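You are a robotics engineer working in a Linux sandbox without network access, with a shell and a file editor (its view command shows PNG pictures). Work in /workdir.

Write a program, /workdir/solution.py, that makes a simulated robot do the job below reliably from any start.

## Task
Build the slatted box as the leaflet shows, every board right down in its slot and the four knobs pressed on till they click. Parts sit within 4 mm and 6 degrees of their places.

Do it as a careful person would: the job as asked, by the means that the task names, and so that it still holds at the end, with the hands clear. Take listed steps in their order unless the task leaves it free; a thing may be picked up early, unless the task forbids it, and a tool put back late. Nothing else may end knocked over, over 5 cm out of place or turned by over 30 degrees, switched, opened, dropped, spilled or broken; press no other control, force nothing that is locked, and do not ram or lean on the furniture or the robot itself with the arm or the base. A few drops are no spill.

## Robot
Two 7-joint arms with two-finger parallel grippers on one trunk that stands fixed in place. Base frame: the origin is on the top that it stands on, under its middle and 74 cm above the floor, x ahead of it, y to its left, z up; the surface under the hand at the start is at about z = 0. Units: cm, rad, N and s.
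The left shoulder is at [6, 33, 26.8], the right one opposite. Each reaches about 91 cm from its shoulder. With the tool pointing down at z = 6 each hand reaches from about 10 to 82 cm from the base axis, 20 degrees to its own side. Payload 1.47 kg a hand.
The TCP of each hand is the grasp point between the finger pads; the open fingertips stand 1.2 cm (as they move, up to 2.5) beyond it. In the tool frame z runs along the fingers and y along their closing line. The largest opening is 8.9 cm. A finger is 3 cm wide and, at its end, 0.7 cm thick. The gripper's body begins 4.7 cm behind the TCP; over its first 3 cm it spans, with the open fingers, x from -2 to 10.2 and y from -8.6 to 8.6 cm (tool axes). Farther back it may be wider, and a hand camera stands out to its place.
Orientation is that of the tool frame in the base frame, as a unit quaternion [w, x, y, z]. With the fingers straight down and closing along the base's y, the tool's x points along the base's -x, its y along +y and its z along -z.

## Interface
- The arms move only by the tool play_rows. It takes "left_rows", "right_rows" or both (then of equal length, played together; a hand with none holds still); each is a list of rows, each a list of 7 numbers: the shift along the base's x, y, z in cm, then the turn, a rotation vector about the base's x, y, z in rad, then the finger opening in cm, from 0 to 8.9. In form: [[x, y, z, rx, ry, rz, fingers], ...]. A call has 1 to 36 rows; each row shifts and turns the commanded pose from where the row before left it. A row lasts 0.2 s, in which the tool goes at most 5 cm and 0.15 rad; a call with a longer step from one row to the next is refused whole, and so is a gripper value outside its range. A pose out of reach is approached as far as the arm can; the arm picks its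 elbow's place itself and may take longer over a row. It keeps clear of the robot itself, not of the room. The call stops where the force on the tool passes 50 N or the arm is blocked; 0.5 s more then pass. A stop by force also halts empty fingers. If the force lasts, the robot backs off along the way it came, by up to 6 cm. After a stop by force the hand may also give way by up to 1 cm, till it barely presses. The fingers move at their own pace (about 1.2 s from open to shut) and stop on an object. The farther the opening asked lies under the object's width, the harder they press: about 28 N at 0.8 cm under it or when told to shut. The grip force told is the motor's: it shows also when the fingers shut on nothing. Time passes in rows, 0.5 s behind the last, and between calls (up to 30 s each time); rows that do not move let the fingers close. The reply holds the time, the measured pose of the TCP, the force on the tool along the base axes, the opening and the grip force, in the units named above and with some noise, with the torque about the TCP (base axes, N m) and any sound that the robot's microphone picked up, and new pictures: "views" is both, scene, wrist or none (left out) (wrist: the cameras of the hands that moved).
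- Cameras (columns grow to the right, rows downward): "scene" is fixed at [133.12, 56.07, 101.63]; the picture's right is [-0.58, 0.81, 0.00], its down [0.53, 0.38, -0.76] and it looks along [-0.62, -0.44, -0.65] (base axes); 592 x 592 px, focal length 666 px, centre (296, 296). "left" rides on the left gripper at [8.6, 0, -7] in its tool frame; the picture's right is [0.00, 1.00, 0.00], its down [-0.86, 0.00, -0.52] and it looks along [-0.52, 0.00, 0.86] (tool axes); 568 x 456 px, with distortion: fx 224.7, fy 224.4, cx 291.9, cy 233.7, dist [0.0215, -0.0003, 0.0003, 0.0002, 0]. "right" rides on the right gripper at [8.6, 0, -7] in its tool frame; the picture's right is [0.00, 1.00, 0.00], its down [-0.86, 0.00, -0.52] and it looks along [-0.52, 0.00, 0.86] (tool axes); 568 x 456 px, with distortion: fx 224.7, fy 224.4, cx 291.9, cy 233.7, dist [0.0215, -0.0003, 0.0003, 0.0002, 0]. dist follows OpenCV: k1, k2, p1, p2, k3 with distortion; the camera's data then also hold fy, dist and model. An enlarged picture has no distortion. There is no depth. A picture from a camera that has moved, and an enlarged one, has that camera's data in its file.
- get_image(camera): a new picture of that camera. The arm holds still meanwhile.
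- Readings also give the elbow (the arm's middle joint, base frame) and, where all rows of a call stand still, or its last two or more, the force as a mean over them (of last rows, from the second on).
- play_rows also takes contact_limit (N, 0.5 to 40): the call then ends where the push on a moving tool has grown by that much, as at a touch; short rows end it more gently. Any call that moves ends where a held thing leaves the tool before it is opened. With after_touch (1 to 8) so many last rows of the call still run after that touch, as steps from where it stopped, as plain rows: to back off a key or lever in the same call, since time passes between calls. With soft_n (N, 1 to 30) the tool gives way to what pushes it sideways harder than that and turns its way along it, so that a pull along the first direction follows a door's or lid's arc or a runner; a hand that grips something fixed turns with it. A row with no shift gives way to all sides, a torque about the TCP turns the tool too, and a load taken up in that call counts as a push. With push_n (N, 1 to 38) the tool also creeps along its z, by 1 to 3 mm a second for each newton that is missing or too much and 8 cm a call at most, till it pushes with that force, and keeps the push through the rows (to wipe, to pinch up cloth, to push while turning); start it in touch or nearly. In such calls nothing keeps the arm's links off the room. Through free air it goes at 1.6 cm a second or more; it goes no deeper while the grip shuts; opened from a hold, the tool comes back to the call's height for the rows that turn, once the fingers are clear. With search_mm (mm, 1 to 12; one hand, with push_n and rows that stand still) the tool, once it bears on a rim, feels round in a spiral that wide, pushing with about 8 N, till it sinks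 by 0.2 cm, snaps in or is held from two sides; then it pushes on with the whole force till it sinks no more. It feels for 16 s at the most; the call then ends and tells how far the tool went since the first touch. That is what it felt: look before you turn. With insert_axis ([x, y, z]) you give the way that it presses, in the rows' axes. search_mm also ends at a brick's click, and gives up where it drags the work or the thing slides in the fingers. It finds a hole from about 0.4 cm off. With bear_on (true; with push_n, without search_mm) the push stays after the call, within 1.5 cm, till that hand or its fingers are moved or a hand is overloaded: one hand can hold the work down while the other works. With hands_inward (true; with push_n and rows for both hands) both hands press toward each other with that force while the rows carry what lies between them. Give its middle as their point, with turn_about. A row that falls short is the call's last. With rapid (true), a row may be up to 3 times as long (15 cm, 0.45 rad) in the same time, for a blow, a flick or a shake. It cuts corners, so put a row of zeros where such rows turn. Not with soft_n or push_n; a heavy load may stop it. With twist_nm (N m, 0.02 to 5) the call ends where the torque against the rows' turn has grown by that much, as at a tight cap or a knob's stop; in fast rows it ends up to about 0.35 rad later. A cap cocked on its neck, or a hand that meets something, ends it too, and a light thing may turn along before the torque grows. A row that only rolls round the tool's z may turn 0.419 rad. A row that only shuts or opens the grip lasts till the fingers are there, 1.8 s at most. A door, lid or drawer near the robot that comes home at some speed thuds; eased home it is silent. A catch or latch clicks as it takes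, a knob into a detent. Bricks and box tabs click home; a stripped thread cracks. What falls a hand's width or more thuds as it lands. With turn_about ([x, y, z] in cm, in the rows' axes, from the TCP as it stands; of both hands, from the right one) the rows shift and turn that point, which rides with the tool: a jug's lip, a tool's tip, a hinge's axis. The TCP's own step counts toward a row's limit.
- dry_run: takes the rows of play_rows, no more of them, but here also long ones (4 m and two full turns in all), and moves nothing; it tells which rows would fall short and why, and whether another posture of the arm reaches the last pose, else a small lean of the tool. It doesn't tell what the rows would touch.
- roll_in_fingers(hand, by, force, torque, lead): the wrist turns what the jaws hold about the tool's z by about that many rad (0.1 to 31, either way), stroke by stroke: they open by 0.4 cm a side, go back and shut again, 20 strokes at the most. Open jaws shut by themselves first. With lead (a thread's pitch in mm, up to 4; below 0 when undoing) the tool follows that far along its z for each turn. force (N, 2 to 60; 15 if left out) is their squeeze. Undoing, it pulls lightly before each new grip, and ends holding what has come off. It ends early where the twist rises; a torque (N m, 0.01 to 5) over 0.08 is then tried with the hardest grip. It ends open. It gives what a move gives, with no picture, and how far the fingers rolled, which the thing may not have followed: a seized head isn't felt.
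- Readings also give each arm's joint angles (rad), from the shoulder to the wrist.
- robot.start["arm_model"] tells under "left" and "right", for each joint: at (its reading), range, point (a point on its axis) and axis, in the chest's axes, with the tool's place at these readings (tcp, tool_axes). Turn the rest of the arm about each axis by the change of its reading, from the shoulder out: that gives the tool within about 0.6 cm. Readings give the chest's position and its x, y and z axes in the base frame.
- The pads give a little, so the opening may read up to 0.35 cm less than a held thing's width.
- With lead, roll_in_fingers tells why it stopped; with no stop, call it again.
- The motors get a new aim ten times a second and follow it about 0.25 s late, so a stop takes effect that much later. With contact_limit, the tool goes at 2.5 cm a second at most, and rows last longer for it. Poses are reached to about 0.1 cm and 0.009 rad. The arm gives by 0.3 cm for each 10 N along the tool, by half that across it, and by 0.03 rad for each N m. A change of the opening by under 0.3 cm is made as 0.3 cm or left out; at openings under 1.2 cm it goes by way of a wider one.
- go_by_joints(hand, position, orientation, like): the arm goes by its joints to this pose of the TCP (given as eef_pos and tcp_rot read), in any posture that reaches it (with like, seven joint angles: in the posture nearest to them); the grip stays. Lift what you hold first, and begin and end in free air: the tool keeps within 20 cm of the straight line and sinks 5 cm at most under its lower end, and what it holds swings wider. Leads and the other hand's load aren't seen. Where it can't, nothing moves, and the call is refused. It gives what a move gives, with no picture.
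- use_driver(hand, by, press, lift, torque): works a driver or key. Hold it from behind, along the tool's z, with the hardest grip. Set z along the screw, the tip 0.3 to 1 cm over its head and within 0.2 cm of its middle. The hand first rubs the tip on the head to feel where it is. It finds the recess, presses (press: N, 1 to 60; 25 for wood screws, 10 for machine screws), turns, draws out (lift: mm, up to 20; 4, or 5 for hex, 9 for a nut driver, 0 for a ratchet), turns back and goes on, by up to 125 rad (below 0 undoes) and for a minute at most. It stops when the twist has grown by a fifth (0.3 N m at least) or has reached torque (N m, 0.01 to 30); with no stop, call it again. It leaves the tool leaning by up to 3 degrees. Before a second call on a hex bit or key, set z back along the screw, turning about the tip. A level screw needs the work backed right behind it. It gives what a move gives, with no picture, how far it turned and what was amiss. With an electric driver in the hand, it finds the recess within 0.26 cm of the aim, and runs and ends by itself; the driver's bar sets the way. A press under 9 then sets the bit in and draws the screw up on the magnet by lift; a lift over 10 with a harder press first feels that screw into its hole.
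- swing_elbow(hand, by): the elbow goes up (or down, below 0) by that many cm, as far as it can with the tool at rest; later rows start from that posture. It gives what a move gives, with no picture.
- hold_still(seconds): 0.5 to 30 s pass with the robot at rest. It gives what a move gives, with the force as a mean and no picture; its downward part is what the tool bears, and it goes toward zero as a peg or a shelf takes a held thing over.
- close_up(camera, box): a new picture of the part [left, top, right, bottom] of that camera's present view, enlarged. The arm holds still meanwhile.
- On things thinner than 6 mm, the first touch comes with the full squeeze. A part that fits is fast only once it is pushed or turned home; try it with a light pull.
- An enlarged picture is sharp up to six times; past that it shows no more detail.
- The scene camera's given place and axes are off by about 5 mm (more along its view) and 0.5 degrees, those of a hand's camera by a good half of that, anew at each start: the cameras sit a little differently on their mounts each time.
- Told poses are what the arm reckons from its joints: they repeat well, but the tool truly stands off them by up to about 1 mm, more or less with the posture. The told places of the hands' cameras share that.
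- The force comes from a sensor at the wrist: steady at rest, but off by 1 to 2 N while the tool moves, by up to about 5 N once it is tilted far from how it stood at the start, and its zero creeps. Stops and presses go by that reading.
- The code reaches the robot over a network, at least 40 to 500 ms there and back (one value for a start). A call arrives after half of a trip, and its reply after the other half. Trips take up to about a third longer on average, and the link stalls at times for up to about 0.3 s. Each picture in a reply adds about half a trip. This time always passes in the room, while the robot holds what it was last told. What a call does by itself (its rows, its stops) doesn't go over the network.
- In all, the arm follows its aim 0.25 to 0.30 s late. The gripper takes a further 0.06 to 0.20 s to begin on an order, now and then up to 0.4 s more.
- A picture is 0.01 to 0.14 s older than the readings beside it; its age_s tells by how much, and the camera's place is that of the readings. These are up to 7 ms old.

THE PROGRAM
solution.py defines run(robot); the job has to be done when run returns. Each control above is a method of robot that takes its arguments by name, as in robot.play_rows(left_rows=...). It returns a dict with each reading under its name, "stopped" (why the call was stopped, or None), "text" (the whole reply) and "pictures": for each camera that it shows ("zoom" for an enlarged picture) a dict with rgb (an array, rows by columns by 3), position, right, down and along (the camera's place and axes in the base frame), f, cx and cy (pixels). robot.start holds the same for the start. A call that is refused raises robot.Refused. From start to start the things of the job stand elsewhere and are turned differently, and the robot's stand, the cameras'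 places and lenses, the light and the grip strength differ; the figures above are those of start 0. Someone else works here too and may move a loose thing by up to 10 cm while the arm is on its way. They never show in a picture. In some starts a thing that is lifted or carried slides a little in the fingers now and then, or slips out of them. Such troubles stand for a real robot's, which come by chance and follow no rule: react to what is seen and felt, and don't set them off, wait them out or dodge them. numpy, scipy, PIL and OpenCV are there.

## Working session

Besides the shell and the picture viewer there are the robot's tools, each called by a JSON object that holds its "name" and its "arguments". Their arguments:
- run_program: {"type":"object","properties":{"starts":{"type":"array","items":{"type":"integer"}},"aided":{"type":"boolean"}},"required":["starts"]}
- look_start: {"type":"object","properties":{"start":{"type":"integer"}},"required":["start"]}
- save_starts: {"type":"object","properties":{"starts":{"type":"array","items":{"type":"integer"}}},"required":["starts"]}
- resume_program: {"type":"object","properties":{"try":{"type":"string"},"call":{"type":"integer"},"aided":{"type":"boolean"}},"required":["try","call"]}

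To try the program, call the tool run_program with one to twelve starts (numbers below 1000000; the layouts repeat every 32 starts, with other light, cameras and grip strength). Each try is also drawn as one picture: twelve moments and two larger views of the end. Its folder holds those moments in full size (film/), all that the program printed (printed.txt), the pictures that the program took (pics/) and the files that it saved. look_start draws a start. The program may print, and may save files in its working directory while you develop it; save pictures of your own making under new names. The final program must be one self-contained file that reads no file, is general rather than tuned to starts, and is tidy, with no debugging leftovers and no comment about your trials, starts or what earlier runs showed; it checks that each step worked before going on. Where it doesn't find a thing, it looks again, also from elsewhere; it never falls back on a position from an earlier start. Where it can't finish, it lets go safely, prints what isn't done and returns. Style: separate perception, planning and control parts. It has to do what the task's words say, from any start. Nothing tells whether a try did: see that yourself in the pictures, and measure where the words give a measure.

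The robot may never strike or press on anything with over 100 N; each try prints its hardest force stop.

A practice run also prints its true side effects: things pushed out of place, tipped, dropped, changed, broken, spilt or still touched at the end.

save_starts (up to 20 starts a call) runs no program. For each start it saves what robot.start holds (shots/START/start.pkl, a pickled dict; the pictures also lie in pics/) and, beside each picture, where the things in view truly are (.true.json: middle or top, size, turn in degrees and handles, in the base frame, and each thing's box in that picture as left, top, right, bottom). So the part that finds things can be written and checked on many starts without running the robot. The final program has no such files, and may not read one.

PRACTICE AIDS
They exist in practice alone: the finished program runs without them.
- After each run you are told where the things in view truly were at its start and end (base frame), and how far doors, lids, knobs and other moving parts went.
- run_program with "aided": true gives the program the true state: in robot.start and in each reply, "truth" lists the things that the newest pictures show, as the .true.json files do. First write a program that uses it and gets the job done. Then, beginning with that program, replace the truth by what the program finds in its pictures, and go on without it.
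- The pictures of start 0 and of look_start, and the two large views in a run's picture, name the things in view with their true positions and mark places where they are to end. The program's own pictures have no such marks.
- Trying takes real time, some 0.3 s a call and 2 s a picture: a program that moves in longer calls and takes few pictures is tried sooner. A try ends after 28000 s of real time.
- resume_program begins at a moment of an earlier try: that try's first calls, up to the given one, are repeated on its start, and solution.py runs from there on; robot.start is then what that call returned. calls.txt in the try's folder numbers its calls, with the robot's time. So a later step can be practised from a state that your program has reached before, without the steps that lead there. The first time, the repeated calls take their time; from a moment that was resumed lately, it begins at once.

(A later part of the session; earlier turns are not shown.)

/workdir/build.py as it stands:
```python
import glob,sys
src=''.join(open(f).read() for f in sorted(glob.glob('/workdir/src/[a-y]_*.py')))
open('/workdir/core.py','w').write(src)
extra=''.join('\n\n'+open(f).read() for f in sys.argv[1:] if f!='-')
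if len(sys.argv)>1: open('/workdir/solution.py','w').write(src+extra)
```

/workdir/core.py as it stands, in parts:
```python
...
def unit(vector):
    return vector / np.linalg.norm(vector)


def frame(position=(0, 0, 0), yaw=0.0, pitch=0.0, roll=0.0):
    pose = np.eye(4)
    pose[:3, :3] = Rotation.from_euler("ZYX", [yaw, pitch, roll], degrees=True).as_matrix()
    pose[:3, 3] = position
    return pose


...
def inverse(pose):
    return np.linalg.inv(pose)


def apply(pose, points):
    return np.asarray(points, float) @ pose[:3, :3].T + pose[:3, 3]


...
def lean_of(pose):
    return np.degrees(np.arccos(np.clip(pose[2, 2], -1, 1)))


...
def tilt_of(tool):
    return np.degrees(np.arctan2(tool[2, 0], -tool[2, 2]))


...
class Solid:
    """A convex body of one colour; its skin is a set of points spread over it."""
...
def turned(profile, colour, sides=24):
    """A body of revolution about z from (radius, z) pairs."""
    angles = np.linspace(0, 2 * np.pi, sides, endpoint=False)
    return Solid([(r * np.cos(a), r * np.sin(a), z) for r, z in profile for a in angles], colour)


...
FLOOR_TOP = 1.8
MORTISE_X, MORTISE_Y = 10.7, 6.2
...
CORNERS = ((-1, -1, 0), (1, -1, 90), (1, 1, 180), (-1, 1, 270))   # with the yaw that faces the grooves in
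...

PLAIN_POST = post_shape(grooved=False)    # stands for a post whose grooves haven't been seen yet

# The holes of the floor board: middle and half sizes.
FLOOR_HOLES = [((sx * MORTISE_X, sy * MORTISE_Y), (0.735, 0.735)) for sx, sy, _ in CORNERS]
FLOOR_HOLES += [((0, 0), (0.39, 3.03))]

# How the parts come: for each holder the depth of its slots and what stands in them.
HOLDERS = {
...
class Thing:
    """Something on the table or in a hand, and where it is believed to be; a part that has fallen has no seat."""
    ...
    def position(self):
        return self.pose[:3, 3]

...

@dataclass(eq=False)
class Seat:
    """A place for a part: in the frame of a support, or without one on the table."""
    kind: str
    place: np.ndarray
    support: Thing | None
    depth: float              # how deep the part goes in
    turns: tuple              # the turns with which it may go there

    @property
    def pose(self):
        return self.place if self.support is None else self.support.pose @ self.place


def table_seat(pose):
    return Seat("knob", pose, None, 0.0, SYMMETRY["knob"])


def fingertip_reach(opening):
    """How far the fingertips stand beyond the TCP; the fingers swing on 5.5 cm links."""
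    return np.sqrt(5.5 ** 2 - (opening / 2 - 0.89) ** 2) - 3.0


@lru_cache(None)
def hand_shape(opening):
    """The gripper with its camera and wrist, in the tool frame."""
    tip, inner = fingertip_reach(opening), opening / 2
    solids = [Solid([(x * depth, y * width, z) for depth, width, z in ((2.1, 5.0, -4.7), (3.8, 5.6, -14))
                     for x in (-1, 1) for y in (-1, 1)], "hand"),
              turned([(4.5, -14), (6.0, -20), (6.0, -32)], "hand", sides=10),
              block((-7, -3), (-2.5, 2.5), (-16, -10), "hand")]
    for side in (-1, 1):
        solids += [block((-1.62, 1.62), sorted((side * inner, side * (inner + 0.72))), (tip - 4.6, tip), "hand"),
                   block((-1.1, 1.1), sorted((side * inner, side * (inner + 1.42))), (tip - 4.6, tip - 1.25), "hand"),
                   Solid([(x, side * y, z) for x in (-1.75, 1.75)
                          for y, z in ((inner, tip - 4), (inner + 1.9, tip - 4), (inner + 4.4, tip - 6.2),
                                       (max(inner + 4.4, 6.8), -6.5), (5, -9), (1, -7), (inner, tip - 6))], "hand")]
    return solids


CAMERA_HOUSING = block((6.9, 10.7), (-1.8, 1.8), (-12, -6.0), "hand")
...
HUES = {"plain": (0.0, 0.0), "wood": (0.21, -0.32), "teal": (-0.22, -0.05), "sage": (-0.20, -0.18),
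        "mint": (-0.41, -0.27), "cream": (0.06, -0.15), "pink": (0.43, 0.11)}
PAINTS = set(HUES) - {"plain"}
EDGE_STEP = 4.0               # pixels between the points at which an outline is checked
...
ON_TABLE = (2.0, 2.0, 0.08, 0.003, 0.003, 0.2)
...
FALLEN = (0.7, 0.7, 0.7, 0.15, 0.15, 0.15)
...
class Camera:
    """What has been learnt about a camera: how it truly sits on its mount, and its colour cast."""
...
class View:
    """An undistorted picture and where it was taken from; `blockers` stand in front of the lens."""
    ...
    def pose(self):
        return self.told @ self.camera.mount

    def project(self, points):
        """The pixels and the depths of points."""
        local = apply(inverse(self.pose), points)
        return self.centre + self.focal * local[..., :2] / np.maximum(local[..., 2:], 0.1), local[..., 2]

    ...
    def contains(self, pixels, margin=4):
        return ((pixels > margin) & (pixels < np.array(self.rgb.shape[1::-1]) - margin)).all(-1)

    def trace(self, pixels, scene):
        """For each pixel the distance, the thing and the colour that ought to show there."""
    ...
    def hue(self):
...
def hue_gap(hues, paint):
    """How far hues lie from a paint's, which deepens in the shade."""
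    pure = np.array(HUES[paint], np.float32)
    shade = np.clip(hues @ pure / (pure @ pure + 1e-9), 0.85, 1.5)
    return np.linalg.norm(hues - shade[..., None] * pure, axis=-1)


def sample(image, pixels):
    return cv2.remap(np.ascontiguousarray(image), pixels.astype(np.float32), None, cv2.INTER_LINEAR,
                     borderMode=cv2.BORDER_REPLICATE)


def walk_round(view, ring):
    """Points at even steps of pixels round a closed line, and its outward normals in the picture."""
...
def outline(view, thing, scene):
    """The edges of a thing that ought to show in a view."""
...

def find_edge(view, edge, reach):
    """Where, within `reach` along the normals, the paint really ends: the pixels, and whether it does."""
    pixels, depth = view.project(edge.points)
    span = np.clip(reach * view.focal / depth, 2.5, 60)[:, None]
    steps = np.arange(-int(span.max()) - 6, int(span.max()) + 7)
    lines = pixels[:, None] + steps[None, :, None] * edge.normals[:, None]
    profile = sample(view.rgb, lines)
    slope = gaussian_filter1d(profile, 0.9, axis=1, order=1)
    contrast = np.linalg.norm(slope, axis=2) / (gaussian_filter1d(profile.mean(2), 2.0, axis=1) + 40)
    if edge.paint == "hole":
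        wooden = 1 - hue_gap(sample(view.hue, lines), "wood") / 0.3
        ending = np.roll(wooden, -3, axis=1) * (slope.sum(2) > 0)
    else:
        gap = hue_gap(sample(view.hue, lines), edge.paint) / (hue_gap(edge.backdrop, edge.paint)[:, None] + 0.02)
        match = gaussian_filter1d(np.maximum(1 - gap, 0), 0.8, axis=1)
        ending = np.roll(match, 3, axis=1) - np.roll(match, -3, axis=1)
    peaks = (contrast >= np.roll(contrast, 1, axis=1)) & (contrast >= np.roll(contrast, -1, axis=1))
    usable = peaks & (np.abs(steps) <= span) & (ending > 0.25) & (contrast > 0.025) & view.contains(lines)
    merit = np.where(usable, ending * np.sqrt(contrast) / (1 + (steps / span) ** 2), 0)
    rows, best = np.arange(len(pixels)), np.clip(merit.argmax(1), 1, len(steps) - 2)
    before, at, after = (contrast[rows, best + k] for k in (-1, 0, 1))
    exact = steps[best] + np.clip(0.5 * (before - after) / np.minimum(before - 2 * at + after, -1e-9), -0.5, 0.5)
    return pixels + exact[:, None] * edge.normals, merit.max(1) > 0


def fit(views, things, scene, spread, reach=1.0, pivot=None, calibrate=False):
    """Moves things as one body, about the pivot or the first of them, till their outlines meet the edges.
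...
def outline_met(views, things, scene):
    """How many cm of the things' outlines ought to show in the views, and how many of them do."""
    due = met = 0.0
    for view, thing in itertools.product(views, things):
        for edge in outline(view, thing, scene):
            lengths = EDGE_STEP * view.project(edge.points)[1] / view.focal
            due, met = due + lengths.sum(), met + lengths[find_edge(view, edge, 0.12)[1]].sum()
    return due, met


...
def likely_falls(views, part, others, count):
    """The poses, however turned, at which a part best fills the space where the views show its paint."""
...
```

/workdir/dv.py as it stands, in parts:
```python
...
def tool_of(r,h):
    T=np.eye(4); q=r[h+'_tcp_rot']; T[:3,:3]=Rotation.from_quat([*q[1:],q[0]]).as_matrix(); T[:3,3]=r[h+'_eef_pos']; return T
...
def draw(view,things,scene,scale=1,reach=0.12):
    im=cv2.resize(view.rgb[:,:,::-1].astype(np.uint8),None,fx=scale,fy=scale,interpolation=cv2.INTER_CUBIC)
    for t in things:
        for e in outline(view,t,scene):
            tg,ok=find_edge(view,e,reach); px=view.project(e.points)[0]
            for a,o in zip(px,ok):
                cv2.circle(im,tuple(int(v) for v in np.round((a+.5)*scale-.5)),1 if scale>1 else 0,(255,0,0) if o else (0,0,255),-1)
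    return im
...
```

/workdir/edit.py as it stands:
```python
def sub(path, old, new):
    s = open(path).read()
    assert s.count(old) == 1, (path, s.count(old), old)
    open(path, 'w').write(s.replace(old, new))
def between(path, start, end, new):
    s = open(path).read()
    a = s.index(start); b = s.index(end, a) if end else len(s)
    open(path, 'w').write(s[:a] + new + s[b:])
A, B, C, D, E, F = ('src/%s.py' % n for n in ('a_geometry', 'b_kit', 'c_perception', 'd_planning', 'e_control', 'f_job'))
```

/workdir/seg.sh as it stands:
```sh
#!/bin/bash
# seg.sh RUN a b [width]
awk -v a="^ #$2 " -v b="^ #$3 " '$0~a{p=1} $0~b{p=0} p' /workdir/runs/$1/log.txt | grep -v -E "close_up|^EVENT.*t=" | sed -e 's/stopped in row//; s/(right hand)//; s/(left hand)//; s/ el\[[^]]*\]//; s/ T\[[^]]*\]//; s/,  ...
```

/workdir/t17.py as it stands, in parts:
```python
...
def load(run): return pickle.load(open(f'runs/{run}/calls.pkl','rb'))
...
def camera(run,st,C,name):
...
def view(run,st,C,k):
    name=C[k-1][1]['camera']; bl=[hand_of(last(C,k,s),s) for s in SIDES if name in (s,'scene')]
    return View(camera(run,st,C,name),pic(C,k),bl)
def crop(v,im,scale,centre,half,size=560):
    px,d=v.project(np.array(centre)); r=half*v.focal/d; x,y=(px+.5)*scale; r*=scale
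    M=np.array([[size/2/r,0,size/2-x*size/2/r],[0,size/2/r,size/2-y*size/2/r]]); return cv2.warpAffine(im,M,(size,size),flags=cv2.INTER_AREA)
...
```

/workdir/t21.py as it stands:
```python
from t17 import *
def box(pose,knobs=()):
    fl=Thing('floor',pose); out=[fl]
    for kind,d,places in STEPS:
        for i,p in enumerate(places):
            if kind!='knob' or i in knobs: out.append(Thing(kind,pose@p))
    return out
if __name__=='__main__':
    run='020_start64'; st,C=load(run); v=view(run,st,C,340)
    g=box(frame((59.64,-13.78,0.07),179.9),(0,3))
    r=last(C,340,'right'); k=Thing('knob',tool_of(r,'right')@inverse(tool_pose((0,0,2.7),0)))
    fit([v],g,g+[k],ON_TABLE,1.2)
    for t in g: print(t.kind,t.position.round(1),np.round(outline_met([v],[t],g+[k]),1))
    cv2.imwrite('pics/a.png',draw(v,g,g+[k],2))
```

```bash
cd /workdir; cat > t23.py <<'E'
from t21 import *
run='020_start74'; st,C=load(run)
g=[t for t in box(frame((55.17,0.83,0.0),135.1)) if t.kind=='post']
for k in (203,212,238,247,274,283,309,318,363,399,434,469,504):
    r=C[k-1][2]; T=tool_of(r,'right')
    p=min(g,key=lambda p:np.linalg.norm((p.position-T[:3,3])[:2]))
    pts=apply(inverse(T)@p.pose,[(0,0,11.5),(1.3,1.3,10.6),(-1.3,1.3,10.6),(1.3,-1.3,10.6),(-1.3,-1.3,10.6)])
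    print(k,round(tilt_of(T),1),pts.round(2).tolist())
E
python t23.py; ./seg.sh 020_start74 724 745 200 | grep -v align
```

```text
203 -22.4 [[3.43, -0.3, -5.93], [2.56, -1.6, -4.6], [2.57, 1.0, -4.61], [4.97, -1.61, -5.59], [4.98, 0.99, -5.6]]
212 -23.0 [[3.33, -0.24, -5.95], [2.48, -1.54, -4.61], [2.49, 1.06, -4.61], [4.88, -1.54, -5.63], [4.88, 1.06, -5.63]]
238 -19.7 [[3.77, -0.36, -6.01], [2.85, -1.66, -4.73], [2.85, 0.94, -4.73], [5.3, -1.67, -5.6], [5.3, 0.93, -5.6]]
247 -19.8 [[3.69, -0.27, -6.0], [2.77, -1.58, -4.72], [2.77, 1.02, -4.71], [5.21, -1.58, -5.6], [5.21, 1.02, -5.59]]
274 -18.9 [[3.87, -0.31, -6.05], [2.93, -1.62, -4.78], [2.93, 0.98, -4.77], [5.39, -1.61, -5.62], [5.39, 0.99, -5.61]]
283 -19.7 [[3.69, -0.33, -5.98], [2.77, -1.63, -4.7], [2.77, 0.97, -4.69], [5.22, -1.63, -5.57], [5.21, 0.97, -5.57]]
309 -23.7 [[3.21, -0.4, -5.87], [2.37, -1.69, -4.52], [2.38, 0.91, -4.53], [4.75, -1.7, -5.56], [4.76, 0.9, -5.57]]
318 -23.7 [[3.27, -0.31, -5.9], [2.44, -1.61, -4.56], [2.44, 0.99, -4.56], [4.82, -1.61, -5.6], [4.82, 0.99, -5.6]]
363 -19.7 [[3.67, -0.36, -5.98], [2.74, -1.67, -4.7], [2.74, 0.93, -4.7], [5.19, -1.66, -5.57], [5.19, 0.94, -5.57]]
399 -19.8 [[3.68, -0.35, -6.0], [2.76, -1.65, -4.71], [2.75, 0.95, -4.71], [5.21, -1.64, -5.6], [5.2, 0.96, -5.6]]
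434 -23.3 [[3.32, -0.35, -5.94], [2.48, -1.65, -4.6], [2.48, 0.95, -4.6], [4.87, -1.65, -5.63], [4.87, 0.95, -5.63]]
469 -19.7 [[3.61, -0.41, -5.96], [2.68, -1.7, -4.67], [2.69, 0.9, -4.68], [5.13, -1.71, -5.54], [5.13, 0.89, -5.55]]
504 -19.7 [[3.69, -0.31, -6.0], [2.77, -1.61, -4.71], [2.76, 0.99, -4.71], [5.22, -1.6, -5.59], [5.21, 1.0, -5.59]]
 #724 r 12x[-0.17,0.18,-13.39] g2.3  -> [55.69,-26.74,11.1] F[-0.1,0.3,-0.4] op 2.27/0 
 #725 r 12x[-0.01,-0.0,-5.5] g2.3 {'cl': 6} -> [55.71,-26.7,5.6] F[0.1,-0.1,-0.5] op 2.27/0 
 #726 r 1x[0.0,0.0,0.0] g0.0  -> [55.71,-26.7,5.6] F[0.3,0.2,-0.3] op 0.67/28 
 #727 r 15x[0.04,0.01,18.87] g0.0  -> [55.71,-26.63,24.51] F[0.0,0.0,-1.0] op 0.67/28 
 #728 r 13x[0.36,35.79,0.01] g0.0  -> [56.12,9.1,24.5] F[-0.1,0.1,-1.0] op 0.67/28 
   fit floor(8) mv [-0.01,-0.02,0.02] rot [0.13,-0.02,0.1] met 263/284=0.93 at [55.18,0.85,0.02] 135.1 ERR [0.19,-0.03,0.02] yaw 0.1 tilt 0/0.1
   fit green slat(1) in hand mv [0.39,0.01,-0.44] rot [-0.03,0.2,-0.05] met 45/48=0.93 at [59.43,5.82,19.61] 135.1 ERR [0.13,-0.03,0.21] yaw 0.1 tilt 0/0.3 [[15.0,14.0],[33.0,31.0]]
 #731 r 5x[0.34,-0.37,-5.92] g0.0  -> [56.36,8.72,18.55] F[0.2,0.1,-0.6] op 0.67/28 
   fit floor(8) mv [0.0,-0.0,0.06] rot [0.08,-0.04,-0.09] met 212/228=0.93 at [55.18,0.86,0.06] 135.0 ERR [0.2,-0.03,0.06] yaw 0.0 tilt 0/0.1
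   fit green slat(1) in hand mv [0.02,0.01,0.11] rot [0.05,0.02,0.07] met 50/52=0.97 at [59.66,5.42,13.54] 134.9 ERR [0.17,0.01,0.04] yaw -0.1 tilt 0/0.4 [[18.0,18.0],[34.0,32.0]]
 #734 r 4x[0.04,0.02,-1.63] g0.0  -> [56.43,8.74,16.92] F[-0.2,-0.2,-0.5] op 0.67/28 
 #735 r 35x[0.0,0.0,-11.5] g0.0 {'cl': 7} -> [56.5,8.76,6.86] F[0.0,0.1,0.6] op 0.67/28  32 : TOUCH
 #736 r 1x[0.0,0.0,0.0] g2.3  -> [56.44,8.68,6.87] F[-0.1,0.2,-0.7] op 2.27/0 
 #737 r 11x[0.0,0.0,17.64] g2.3  -> [56.37,8.78,24.47] F[0.0,0.1,-0.5] op 2.27/0 
 #738 r 3x[-0.33,0.39,0.01] g2.3  -> [56.13,9.08,24.47] F[-0.1,0.3,-0.5] op 2.27/0 
   fit floor(9) mv [0.02,0.04,0.04] rot [0.18,-0.12,0.01] met 250/267=0.94 at [55.13,0.85,0.04] 135.0 ERR [0.22,0.01,0.04] yaw 0.0 tilt 0/0.2
   fit green slat(1) mv [-0.02,-0.05,-0.04] rot [-0.08,0.13,0.18] met 72/76=0.94 at [59.77,5.45,1.78] 135.2 ERR [0.2,-0.02,-0.02] yaw 0.2 tilt 0/0.1 [[37.0,33.0],[39.0,39.0]]
NOTE #740 misfit ['','green slat'] -> 0.06
PLAN right green slat [65.2,-29.9,0.4] -> [50.6,-3.7,1.9] tilt 0 grasp [3.2,0.0,4.8] cost 16.1
 #741 r 17x[5.1,-21.79,0.01] g2.3  -> [61.19,-12.63,24.46] F[0.4,0.4,-0.2] op 2.27/0 
 #742 r 16x[4.78,-20.4,0.02] g2.3  -> [65.97,-33.0,24.41] F[-0.6,0.1,-0.5] op 2.27/0 
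   fit slat holder(4) mv [-0.13,-0.09,-0.01] rot [-0.17,0.1,0.06] met 157/164=0.96 at [59.17,-31.53,-0.01] 103.8
   fit green slat(1) mv [0.01,0.01,0.01] rot [0.03,0.02,0.01] met 48/48=1.00 at [65.3,-30.04,0.52] -76.2 ERR [-0.04,0.1,0.02] yaw -0.2 tilt 0/0.2
 #744 r 12x[0.05,-0.11,-13.69] g2.3  -> [66.12,-33.15,10.72] F[0.2,0.1,-0.4] op 2.27/0 
```

```bash
cd /workdir; cat > t24.py <<'E'
from t21 import *
run='020_start64'; st,C=load(run); v=view(run,st,C,340)
print('cast',v.camera.cast)
for name,p in dict(ltop=(20,100),lside=(60,100),rtop=(370,100),rtop2=(330,220),rside=(325,200),tableL=(5,200),tableR=(400,100),tableR2=(350,250),wood=(220,150)).items():
    print(name,v.rgb[p[1],p[0]],v.hue[p[1],p[0]].round(2),hue_gap(v.hue[p[1],p[0]],'cream').round(2))
run='020_start67'; st,C=load(run)
print([(i,c[1]) for i,c in enumerate(C,1) if c[0]=='close_up'][-4:])
g=box(frame((55.9,-4.5,0.0),-178.5),(0,1,2,3)); vs=[view(run,st,C,k) for k in [i for i,c in enumerate(C,1) if c[0]=='close_up'][-3:-1]]
fit(vs,g,g,ON_TABLE,1.2)
cv2.imwrite('pics/a.png',np.hstack([draw(v,g,g,1) for v in vs]))
for t in g:
    if t.kind=='cream slat': print([np.round(outline_met([v],[t],g),1) for v in vs])
E
python t24.py; grep -B3 "misfit" runs/020_start67/log.txt | tail -32 | grep -E "fit (cream|knob)" | cut -c1-200
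```

```text
cast [ 0.03908713 -0.1348453 ]
ltop [253. 248. 195.] [-0.02 -0.1 ] 0.08
lside [136. 106.  73.] [ 0.2  -0.23] 0.11
rtop [255. 225. 178.] [ 0.09 -0.09] 0.05
rtop2 [254. 218. 171.] [ 0.11 -0.11] 0.06
rside [183. 154. 112.] [ 0.12 -0.18] 0.04
tableL [255. 240. 209.] [ 0.02 -0.  ] 0.13
tableR [124. 105.  87.] [ 0.13 -0.03] 0.12
tableR2 [129. 111.  96.] [ 0.11 -0.01] 0.13
wood [231. 162. 102.] [ 0.3  -0.31] 0.23
[(372, {'camera': 'scene', 'box': [233, 253, 400, 420]}), (390, {'camera': 'right', 'box': [115, 93, 457, 368]}), (393, {'camera': 'right', 'box': [114, 87, 467, 371]}), (394, {'camera': 'scene', 'box': [219, 241, 414, 436]})]
[array([36.9, 24.5]), array([47.2, 16.3])]
[array([46.4, 29.9]), array([19. , 18.6])]
   fit cream slat(1) moved [-0.01, -0.03, 0.0] rot [-0.54, -0.05, -0.07] met 73/83=0.89 at [55.71, 1.95, 6.4] 1.4 ERR(own axes) [0.01, -0.02, -0.0] yaw 0.4 tilt 0/0.6 [[48.0, 46.0], [35.0, 27.0]]
   fit cream slat(1) moved [-0.07, -0.02, 0.05] rot [-0.01, -0.17, -0.12] met 79/83=0.95 at [55.98, -10.98, 6.43] 1.4 ERR(own axes) [-0.02, 0.0, 0.03] yaw 0.4 tilt 1/0.3 [[46.0, 42.0], [37.0, 37.0]]
   fit cream slat(1) moved [-0.01, 0.05, -0.09] rot [-0.09, 0.08, -0.11] met 44/85=0.52 at [55.74, 2.07, 6.33] 1.3 ERR(own axes) [-0.06, -0.03, -0.07] yaw 0.3 tilt 0/0.0 [[38.0, 24.0], [47.0, 20.0]]
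   fit cream slat(1) moved [0.0, -0.0, -0.12] rot [0.29, 0.16, 0.03] met 49/65=0.75 at [56.08, -10.93, 6.29] 1.5 ERR(own axes) [-0.11, -0.05, -0.11] yaw -0.5 tilt 0/0.4 [[46.0, 30.0], [19.0, 19.0]]
   fit knob(1) moved [-0.0, -0.02, -0.03] rot [0.04, -0.17, -0.03] met 16/16=1.00 at [66.77, -10.41, 11.19] 16.4 ERR(own axes) [-0.04, -0.0, -0.06] yaw 0.0 tilt 0/0.3 [[10.0, 10.0], [6.0, 6.0]]
   fit knob(1) moved [-0.01, 0.02, -0.09] rot [-0.02, 0.06, -0.01] met 19/19=1.00 at [45.04, 1.46, 11.12] 91.4 ERR(own axes) [0.06, 0.06, -0.13] yaw 0.0 tilt 0/0.1 [[9.0, 9.0], [10.0, 10.0]]
   fit knob(1) moved [0.03, -0.02, -0.12] rot [-0.0, -0.07, -0.0] met 21/21=0.99 at [66.48, 1.97, 11.12] -28.6 ERR(own axes) [-0.01, -0.03, -0.13] yaw 0.0 tilt 0/0.1 [[11.0, 10.0], [10.0, 10.0]]
   fit knob(1) moved [-0.02, -0.02, -0.01] rot [0.01, 0.0, -0.01] met 11/11=1.00 at [45.37, -10.95, 11.18] 31.4 ERR(own axes) [-0.01, 0.06, -0.07] yaw 0.0 tilt 0/0.1 [[6.0, 6.0], [5.0, 5.0]]
```

View /workdir/pics/a.png

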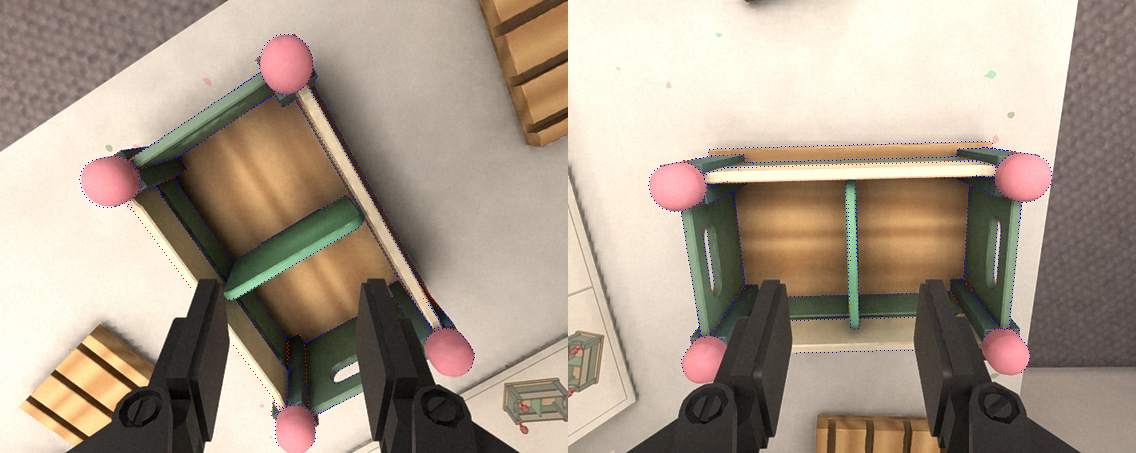

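```bash
cd /workdir; cat > t24.py <<'E'
from t21 import *
P={'old':[(1.45, 0), (1.45, 1.45), (1.08, 2.0), (0.5, 2.3)],'new':[(1.45,0),(1.45,1.15),(1.09,2.0),(0.55,2.3)]}
rows=[]
for name,prof in P.items():
    ims=[]
    for run,k,c in (('020_start68',389,(34.0,-24.5,0)),('020_start68',398,(34.0,-24.5,0)),('020_start68',402,(34.0,-24.5,0)),('020_start64',334,(46.7,-43.2,0))):
        st,C=load(run); v=view(run,st,C,k); t=Thing('knob',frame(c),[turned(prof,'pink')])
        fit([v],[t],[t],(1,1,.02,.001,.001,.001),1.0)
        ms=[]
        for e in outline(v,t,[t]):
            tg,ok=find_edge(v,e,.3); px,d=v.project(e.points); ms+=list((((tg-px)*e.normals).sum(1)*d/v.focal)[ok])
        print(name,k,t.position.round(2),np.round([np.mean(ms),np.std(ms)],3),len(ms))
        ims.append(crop(v,draw(v,[t],[t],4),4,t.middle,2.2,320))
    rows.append(np.hstack(ims))
cv2.imwrite('pics/a.png',np.vstack(rows))
E
python t24.py
```

```text
old 389 [ 33.97 -24.5   -0.  ] [-0.003  0.015] 31
old 398 [ 33.98 -24.49  -0.  ] [-0.005  0.014] 61
old 402 [ 34.03 -24.51  -0.  ] [-0.014  0.013] 110
old 334 [ 46.78 -43.17  -0.  ] [-0.014  0.015] 112
new 389 [ 33.97 -24.5    0.  ] [0.009 0.024] 31
new 398 [ 33.97 -24.5    0.  ] [0.007 0.022] 61
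new 402 [ 33.98 -24.49   0.  ] [0.026 0.021] 107
new 334 [ 46.72 -43.16   0.  ] [0.027 0.021] 109
```

View /workdir/pics/a.png

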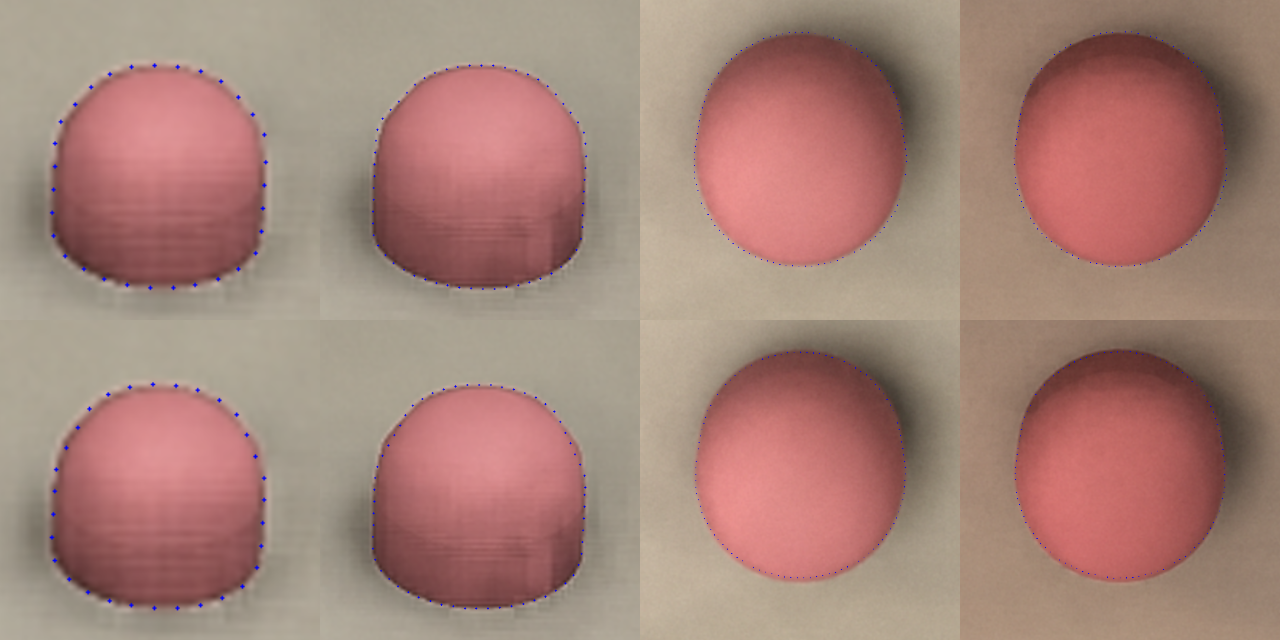

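```bash
cd /workdir; python - <<'E'
from edit import *
between(B,'# The holes of the floor board: middle and half sizes.','# How the parts come','''def square_rim(x, y, half_x, half_y):
    return [(x + sx * half_x, y + sy * half_y, FLOOR_TOP) for sx, sy, _ in CORNERS]


# The rims of the holes that show dark, counter-clockwise as seen from outside.
HOLES = {"floor": [square_rim(sx * MORTISE_X, sy * MORTISE_Y, 0.735, 0.735) for sx, sy, _ in CORNERS]
         + [square_rim(0, 0, 0.39, 3.03)],
         "knob": [[(0.44 * np.sin(angle), 0.44 * np.cos(angle), 0.08) for angle in np.arange(12) * np.pi / 6]]}

''')
sub(B,'''grooves haven't been seen yet

def''','''grooves haven't been seen yet


def''')
between(C,'@dataclass\nclass Edge:','def find_edge','''@dataclass
class Edge:
    """A stretch of a thing's outline in a view."""
    points: np.ndarray
    normals: np.ndarray       # outward, in the picture
    paint: str
    backdrop: np.ndarray | None     # the hues beyond it; None round a hole in the paint


def outline(view, thing, scene):
    """The edges of a thing that ought to show in a view."""
    loops = []
    for solid in thing.solids:
        corners = apply(thing.pose, solid.corners)
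        pixels, depth = view.project(corners)
        if solid.colour in PAINTS and depth.min() > 1:
            hull = cv2.convexHull(pixels.astype(np.float32), returnPoints=False)[:, 0]
            loops.append((corners[hull], solid.colour, False))
    for rim in HOLES.get(thing.kind, []) if loops else []:
        rim = apply(thing.pose, rim)
        if unit(np.cross(rim[1] - rim[0], rim[2] - rim[1])) @ unit(view.pose[:3, 3] - rim[0]) > 0.25:
            loops.append((rim, thing.solids[0].colour, True))
    for ring, paint, is_hole in loops:
        points, normals = walk_round(view, ring)
        inside = view.contains(view.project(points)[0], margin=6)
        points, normals = points[inside], normals[inside]
        if len(points):
            pixels = view.project(points)[0]
            traced = view.trace(np.vstack([pixels - 1.5 * normals, pixels + 3 * normals]), scene)
            (_, beyond), (owner, neighbour), (within, without) = (np.split(values, 2) for values in traced)
            if is_hole:
                shows = (owner == thing) & (neighbour == thing)
            else:
                shows = (owner == thing) & (within == paint) & (without != paint) & (without != "hand")
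                shows &= beyond > np.linalg.norm(points - view.pose[:3, 3], axis=1) - 1.0
            if shows.any():
                backdrop = np.array([HUES.get(colour, HUES["plain"]) for colour in without[shows]])
                yield Edge(points[shows], normals[shows], paint, None if is_hole else backdrop)


''')
sub(C,'''    if edge.paint == "hole":
        wooden = 1 - hue_gap(sample(view.hue, lines), "wood") / 0.3
        ending = np.roll(wooden, -3, axis=1) * (slope.sum(2) > 0)
    else:
        gap = hue_gap(sample(view.hue, lines), edge.paint) / (hue_gap(edge.backdrop, edge.paint)[:, None] + 0.02)
        match = gaussian_filter1d(np.maximum(1 - gap, 0), 0.8, axis=1)
''','''    gap = hue_gap(sample(view.hue, lines), edge.paint)
    if edge.backdrop is None:
        ending = np.roll(1 - gap / 0.3, -3, axis=1) * (slope.sum(2) > 0)
    else:
        match = np.maximum(1 - gap / (hue_gap(edge.backdrop, edge.paint)[:, None] + 0.02), 0)
        match = gaussian_filter1d(match, 0.8, axis=1)
''')
sub(C,'''    """How many cm of the things' outlines ought to show in the views, and how many of them do."""''','''    """How many cm of the things' outlines ought to show in the views, and how many of them do.

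    An edge isn't missed where the picture is overexposed.
    """''')
sub(C,'''            lengths = EDGE_STEP * view.project(edge.points)[1] / view.focal
            due, met = due + lengths.sum(), met + lengths[find_edge(view, edge, 0.12)[1]].sum()
''','''            pixels, depth = view.project(edge.points)
            found = find_edge(view, edge, 0.12)[1]
            glaring = sample(view.rgb, (pixels - 2 * edge.normals)[None])[0].max(1) > 248
            due += EDGE_STEP * depth[found | ~glaring].sum() / view.focal
            met += EDGE_STEP * depth[found].sum() / view.focal
''')
E
python build.py; cat > th.py <<'E'
from dv import *
import glob,sys
def hunt(f):
    H=pickle.load(open(f,'rb')); vs=[]
    for d in H['views']:
        t=d['told']; cam=Camera(d['mount'],d['cast'])
        pic=dict(rgb=cv2.imdecode(d['rgb'],1),f=d['focal'],cx=d['centre'][0]+.5,cy=d['centre'][1]+.5,right=t[:3,0],down=t[:3,1],along=t[:3,2],position=t[:3,3])
        vs.append(View(cam,pic,[Thing('hand',p,[Solid(c,'hand') for c in cs]) for p,cs in d['blockers']]))
    un=lambda k,p,pl: Thing(k,p,PLAIN_POST if pl else None)
    return vs,un(*H['part']),[un(*o) for o in H['others']],H['truth']
def hunts(kind,pat='runs/*/hunt*.pkl'):
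    return [f for f in sorted(glob.glob(pat)) if kind in pickle.load(open(f,'rb'))['part'][0]]
E
cat > t25.py <<'E'
from th import *
for f in hunts('knob'):
    if 'start68' in f and int(f[-7:-4])>400: continue
    vs,part,others,truth=hunt(f); t0=time.time()
    P=likely_falls(vs,part,others,3); mid=apply(P[0],(0,0,1.15))
    res=[]
    for lean,yaws in ((0,[0]),(105,range(0,360,40)),(155,range(0,360,90))):
        for yaw in yaws:
            part.pose=frame(mid,yaw,lean)@frame((0,0,-1.15))
            fit(vs,[part],others+[part],FALLEN if lean else (.7,.7,.7,.02,.02,.02),1.0)
            due,met=outline_met(vs,[part],others+[part]); res.append((2*met-due,met/max(due,1),lean_of(part.pose),part.middle))
    q=min([q for q in truth if q['name']=='post knob'],key=lambda q:np.linalg.norm(q['centre']-mid))
    b=max(res[1:],key=lambda r:r[0])
    print(f[5:],'truth',q['centre'],q['tilt'],'| up %.1f %.2f'%res[0][:2],(res[0][3]-q['centre']).round(1),'| tilted %.1f %.2f lean %.0f'%b[:3],(b[3]-q['centre']).round(1),'%.0fs'%(time.time()-t0))
E
python t25.py
```

```text
019_start1/hunt369.pkl truth [49.4, -3.6, 3.1] 112 | up 8.6 0.88 [-0.5  0.2  0.4] | tilted 10.3 0.92 lean 111 [-0.2  0.1  0.1] 3s
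019_start1/hunt380.pkl truth [49.4, -3.6, 3.1] 112 | up 6.7 0.74 [-0.4  0.2  0.4] | tilted 15.0 1.00 lean 113 [-0.1  0.1 -0.1] 3s
019_start13/hunt236.pkl truth [59.8, -8.8, 3.0] 180 | up 23.6 0.90 [0.1 0.  1. ] | tilted 33.8 0.96 lean 168 [ 0.  -0.2  0.1] 3s
019_start13/hunt243.pkl truth [59.8, -8.8, 3.0] 180 | up 28.0 0.98 [0.1 0.  1. ] | tilted 36.8 0.99 lean 178 [0.1 0.  0.1] 3s
019_start22/hunt219.pkl truth [56.8, 1.3, 3.0] 0 | up 25.8 0.94 [ 0.1 -0.1 -0. ] | tilted 27.5 0.98 lean 86 [ 0.2 -0.  -0.8] 3s
019_start22/hunt226.pkl truth [56.8, 1.3, 3.0] 0 | up 22.7 0.98 [-0.  -0.  -0.3] | tilted 17.4 0.75 lean 175 [ 0.  -0.  -1.1] 3s
019_start27/hunt347.pkl truth [46.1, -23.0, 1.2] 0 | up 30.1 1.00 [-0.1 -0.  -0. ] | tilted 30.0 1.00 lean 90 [ 0.   0.3 -0.4] 3s
019_start27/hunt355.pkl truth [46.1, -23.0, 1.2] 0 | up 29.4 1.00 [-0.1  0.  -0. ] | tilted 19.2 0.78 lean 155 [-0.2 -0.2 -0.8] 3s
019_start5/hunt229.pkl truth [51.8, -9.4, 3.0] 0 | up 5.3 0.87 [-0.   0.3  0.3] | tilted 7.6 0.90 lean 105 [-0.   0.   0.2] 2s
019_start5/hunt236.pkl truth [51.8, -9.4, 3.0] 0 | up 12.3 0.97 [-0.   0.  -0.1] | tilted 9.5 0.83 lean 111 [-0.1 -0.1 -0.3] 3s
019_start9/hunt293.pkl truth [62.0, -2.2, 3.0] 0 | up 22.2 0.93 [-0.1  0.  -0.5] | tilted 24.7 0.92 lean 98 [ 0.   0.3 -0.7] 3s
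019_start9/hunt300.pkl truth [62.0, -2.2, 3.0] 0 | up 23.1 0.89 [ 0.  -0.  -0.1] | tilted 17.7 0.82 lean 82 [ 0.3 -0.  -0.6] 3s
020_start67/hunt356.pkl truth [55.2, -20.7, 1.2] 0 | up 29.9 1.00 [-0.  -0.  -0.1] | tilted 27.2 0.89 lean 113 [-0.2  0.2 -0.5] 3s
020_start67/hunt363.pkl truth [55.2, -20.7, 1.2] 0 | up 29.2 1.00 [-0.  -0.  -0.2] | tilted 23.9 0.84 lean 179 [-0. -0. -1.] 3s
020_start68/hunt389.pkl truth [34.0, -24.5, 1.2] 0 | up 25.4 1.00 [-0.  -0.  -0.1] | tilted 25.2 1.00 lean 81 [ 0.3  0.1 -0.4] 3s
020_start68/hunt398.pkl truth [34.0, -24.5, 1.2] 0 | up 29.4 1.00 [-0.  -0.  -0.1] | tilted 16.3 0.76 lean 114 [ 0.1  0.2 -0.6] 3s
020_start75/hunt372.pkl truth [54.8, -27.7, 1.2] 0 | up 15.2 0.94 [ 0.1 -0.  -0.2] | tilted 16.9 0.90 lean 115 [-0.1 -0.3 -0.6] 3s
020_start75/hunt379.pkl truth [54.8, -27.7, 1.2] 0 | up 20.2 1.00 [ 0.1  0.  -0.2] | tilted 15.0 0.79 lean 179 [ 0.1  0.  -1. ] 3s
```

```bash
cd /workdir; grep -n -i -E "lean(s|t|ing) |upper arm" runs/019_start22/log.txt | cut -c1-330 | head -8; grep -h -i -E "upper arm|forearm|elbow.*touch" runs/0{15,16,17,18,20}*/log.txt | cut -c1-200 | head -5; grep -m2 "locate leaflet\|fit leaflet" runs/019_start22/log.txt | cut -c1-200; cat tplan.py
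```

```text
119: #78 t=167.9 l 4x[0.06, -0.04, -1.54] g0.0  -> [58.59, -27.77, 9.11] F[0.7, 0.3, 0.4] T[0.0, 0.1, -0.07] op 0.68/22 el[29.0, 16.0, 37.0] the left upper arm leant on something, up to 5 N
120:EVENT #78 t=168 [58.59, -27.77, 9.11] the left upper arm leant on something, up to 5 N
121: #79 t=172.2 l 19x[0.0, 0.0, -4.1] g0.0 {'contact_limit': 7} -> [58.63, -27.91, 6.32] F[0.7, 0.2, 0.1] T[-0.01, 0.11, -0.1] op 0.72/22 el[29.0, 16.0, 35.0] the left upper arm leant on something, up to 24 N | stopped in row 19 (left hand): TOUCH
122:EVENT #79 t=172 [58.63, -27.91, 6.32] the left upper arm leant on something, up to 24 N
123: #80 t=173.4 l 1x[0.0, 0.0, 0.0] g2.3  -> [58.61, -27.83, 6.35] F[0.7, 0.2, 0.3] T[0.0, 0.1, -0.07] op 2.33/0 el[29.0, 16.0, 35.0] the left upper arm leant on something, up to 20 N
124:EVENT #80 t=173 [58.61, -27.83, 6.35] the left upper arm leant on something, up to 20 N
125: #81 t=176.4 l 12x[0.0, 0.0, 18.17] g2.3  -> [58.57, -27.79, 24.36] F[0.7, 0.4, -0.1] T[-0.05, 0.09, -0.07] op 2.33/0 el[27.0, 18.0, 42.0] the left upper arm leant on something, up to 14 N
126:EVENT #81 t=176 [58.57, -27.79, 24.36] the left upper arm leant on something, up to 14 N
 #39 t=98.0 r 10x[9.91, -20.72, 0.04] g0.0  -> [58.63, -11.45, 24.4] F[0.2, -0.1, -0.6] T[0.04, 0.04, 0.0] op 2.60/28 el[28.0, -36.0, 47.0] the right upper arm leant on something, up to 13 N
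EVENT #39 t=98 [58.63, -11.45, 24.4] the right upper arm leant on something, up to 13 N
 #40 t=99.6 r 1x[0.0, 0.0, 0.0] g0.0 {'hand': 'right', 'by': 30} -> [58.58, -11.32, 24.4] F[-0.2, 0.0, -0.7] T[0.05, -0.01, -0.01] op 2.60/28 el[26.0, -30.0, 48.0] right hand out of reach, approached 
EVENT #40 t=100 [58.58, -11.32, 24.4] the right upper arm leant on something, up to 9 N
   locate leaflet [(0.69, [29.1, 1.8], 0), (0.69, [29.1, 1.8], 0), (0.62, [28.5, 0.8], -2), (0.62, [17.2, 25.0], -150)]
   fit leaflet(1) moved [-0.19, -0.41, 0.03] rot [-0.16, 0.11, -0.4] met 110/125=0.88 at [28.95, 1.42, 0.03] -0.9 [[52.0, 45.0], [74.0, 66.0]]
from dv import *
import sys
L=pickle.load(open('leaflets.pkl','rb'))
import glob,re
for d in sorted(glob.glob('runs/0[1-9]*_start*/log.txt')):
    m=re.findall(r'fit leaflet.*at \[(.*?)\] (\S+)',open(d).read())
    if m: L[int(d.split('start')[1].split('/')[0])%32]=frame([float(v) for v in m[-1][0].split(',')],float(m[-1][1]))
for s in [int(a) for a in sys.argv[1:]]:
    W=stats.world(s)+[Thing('leaflet',L[s])]; fl=[t for t in W if t.kind=='floor'][0]; o='%2d'%s; [setattr(t,'seat',Seat(t.kind,t.pose,fl,1,(0,))) for t in W if t.kind!='knob']; t0=time.time()
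    for kind,depth,places in STEPS:
        seats=[Seat(kind,p,fl,depth,SYMMETRY[kind]) for p in places]; o+=' |'
        for _ in range(9):
            parts=[t for t in W if t.kind==kind and t.seat not in seats]
            free=[q for q in seats if all(t.seat is not q for t in W)]
            if not free: break
            tr=next_transfer(W,parts,[q for q in free if all(np.linalg.norm(p.position-q.pose[:3,3])>1 for p in parts)],[])
            if not tr: o+=' FAIL'; break
            c,turn=best_turn(tr.side,kind,tr.grasp,tr.seat.pose,tr.seat.turns,[t for t in W if t is not tr.part])
            tr.part.pose=tr.seat.pose@frame(yaw=turn); tr.part.seat=tr.seat
            o+=' %s%d%s'%(tr.side[0],round(tilt_of(tr.grasp.pose)),'' if tr.seat in seats else '*')
            if tr.cost>8: o+='(%.0f)'%tr.cost
    print(o,'%.0fs'%(time.time()-t0),flush=True)grep: runs/015*/log.txt: No such file or directory
```

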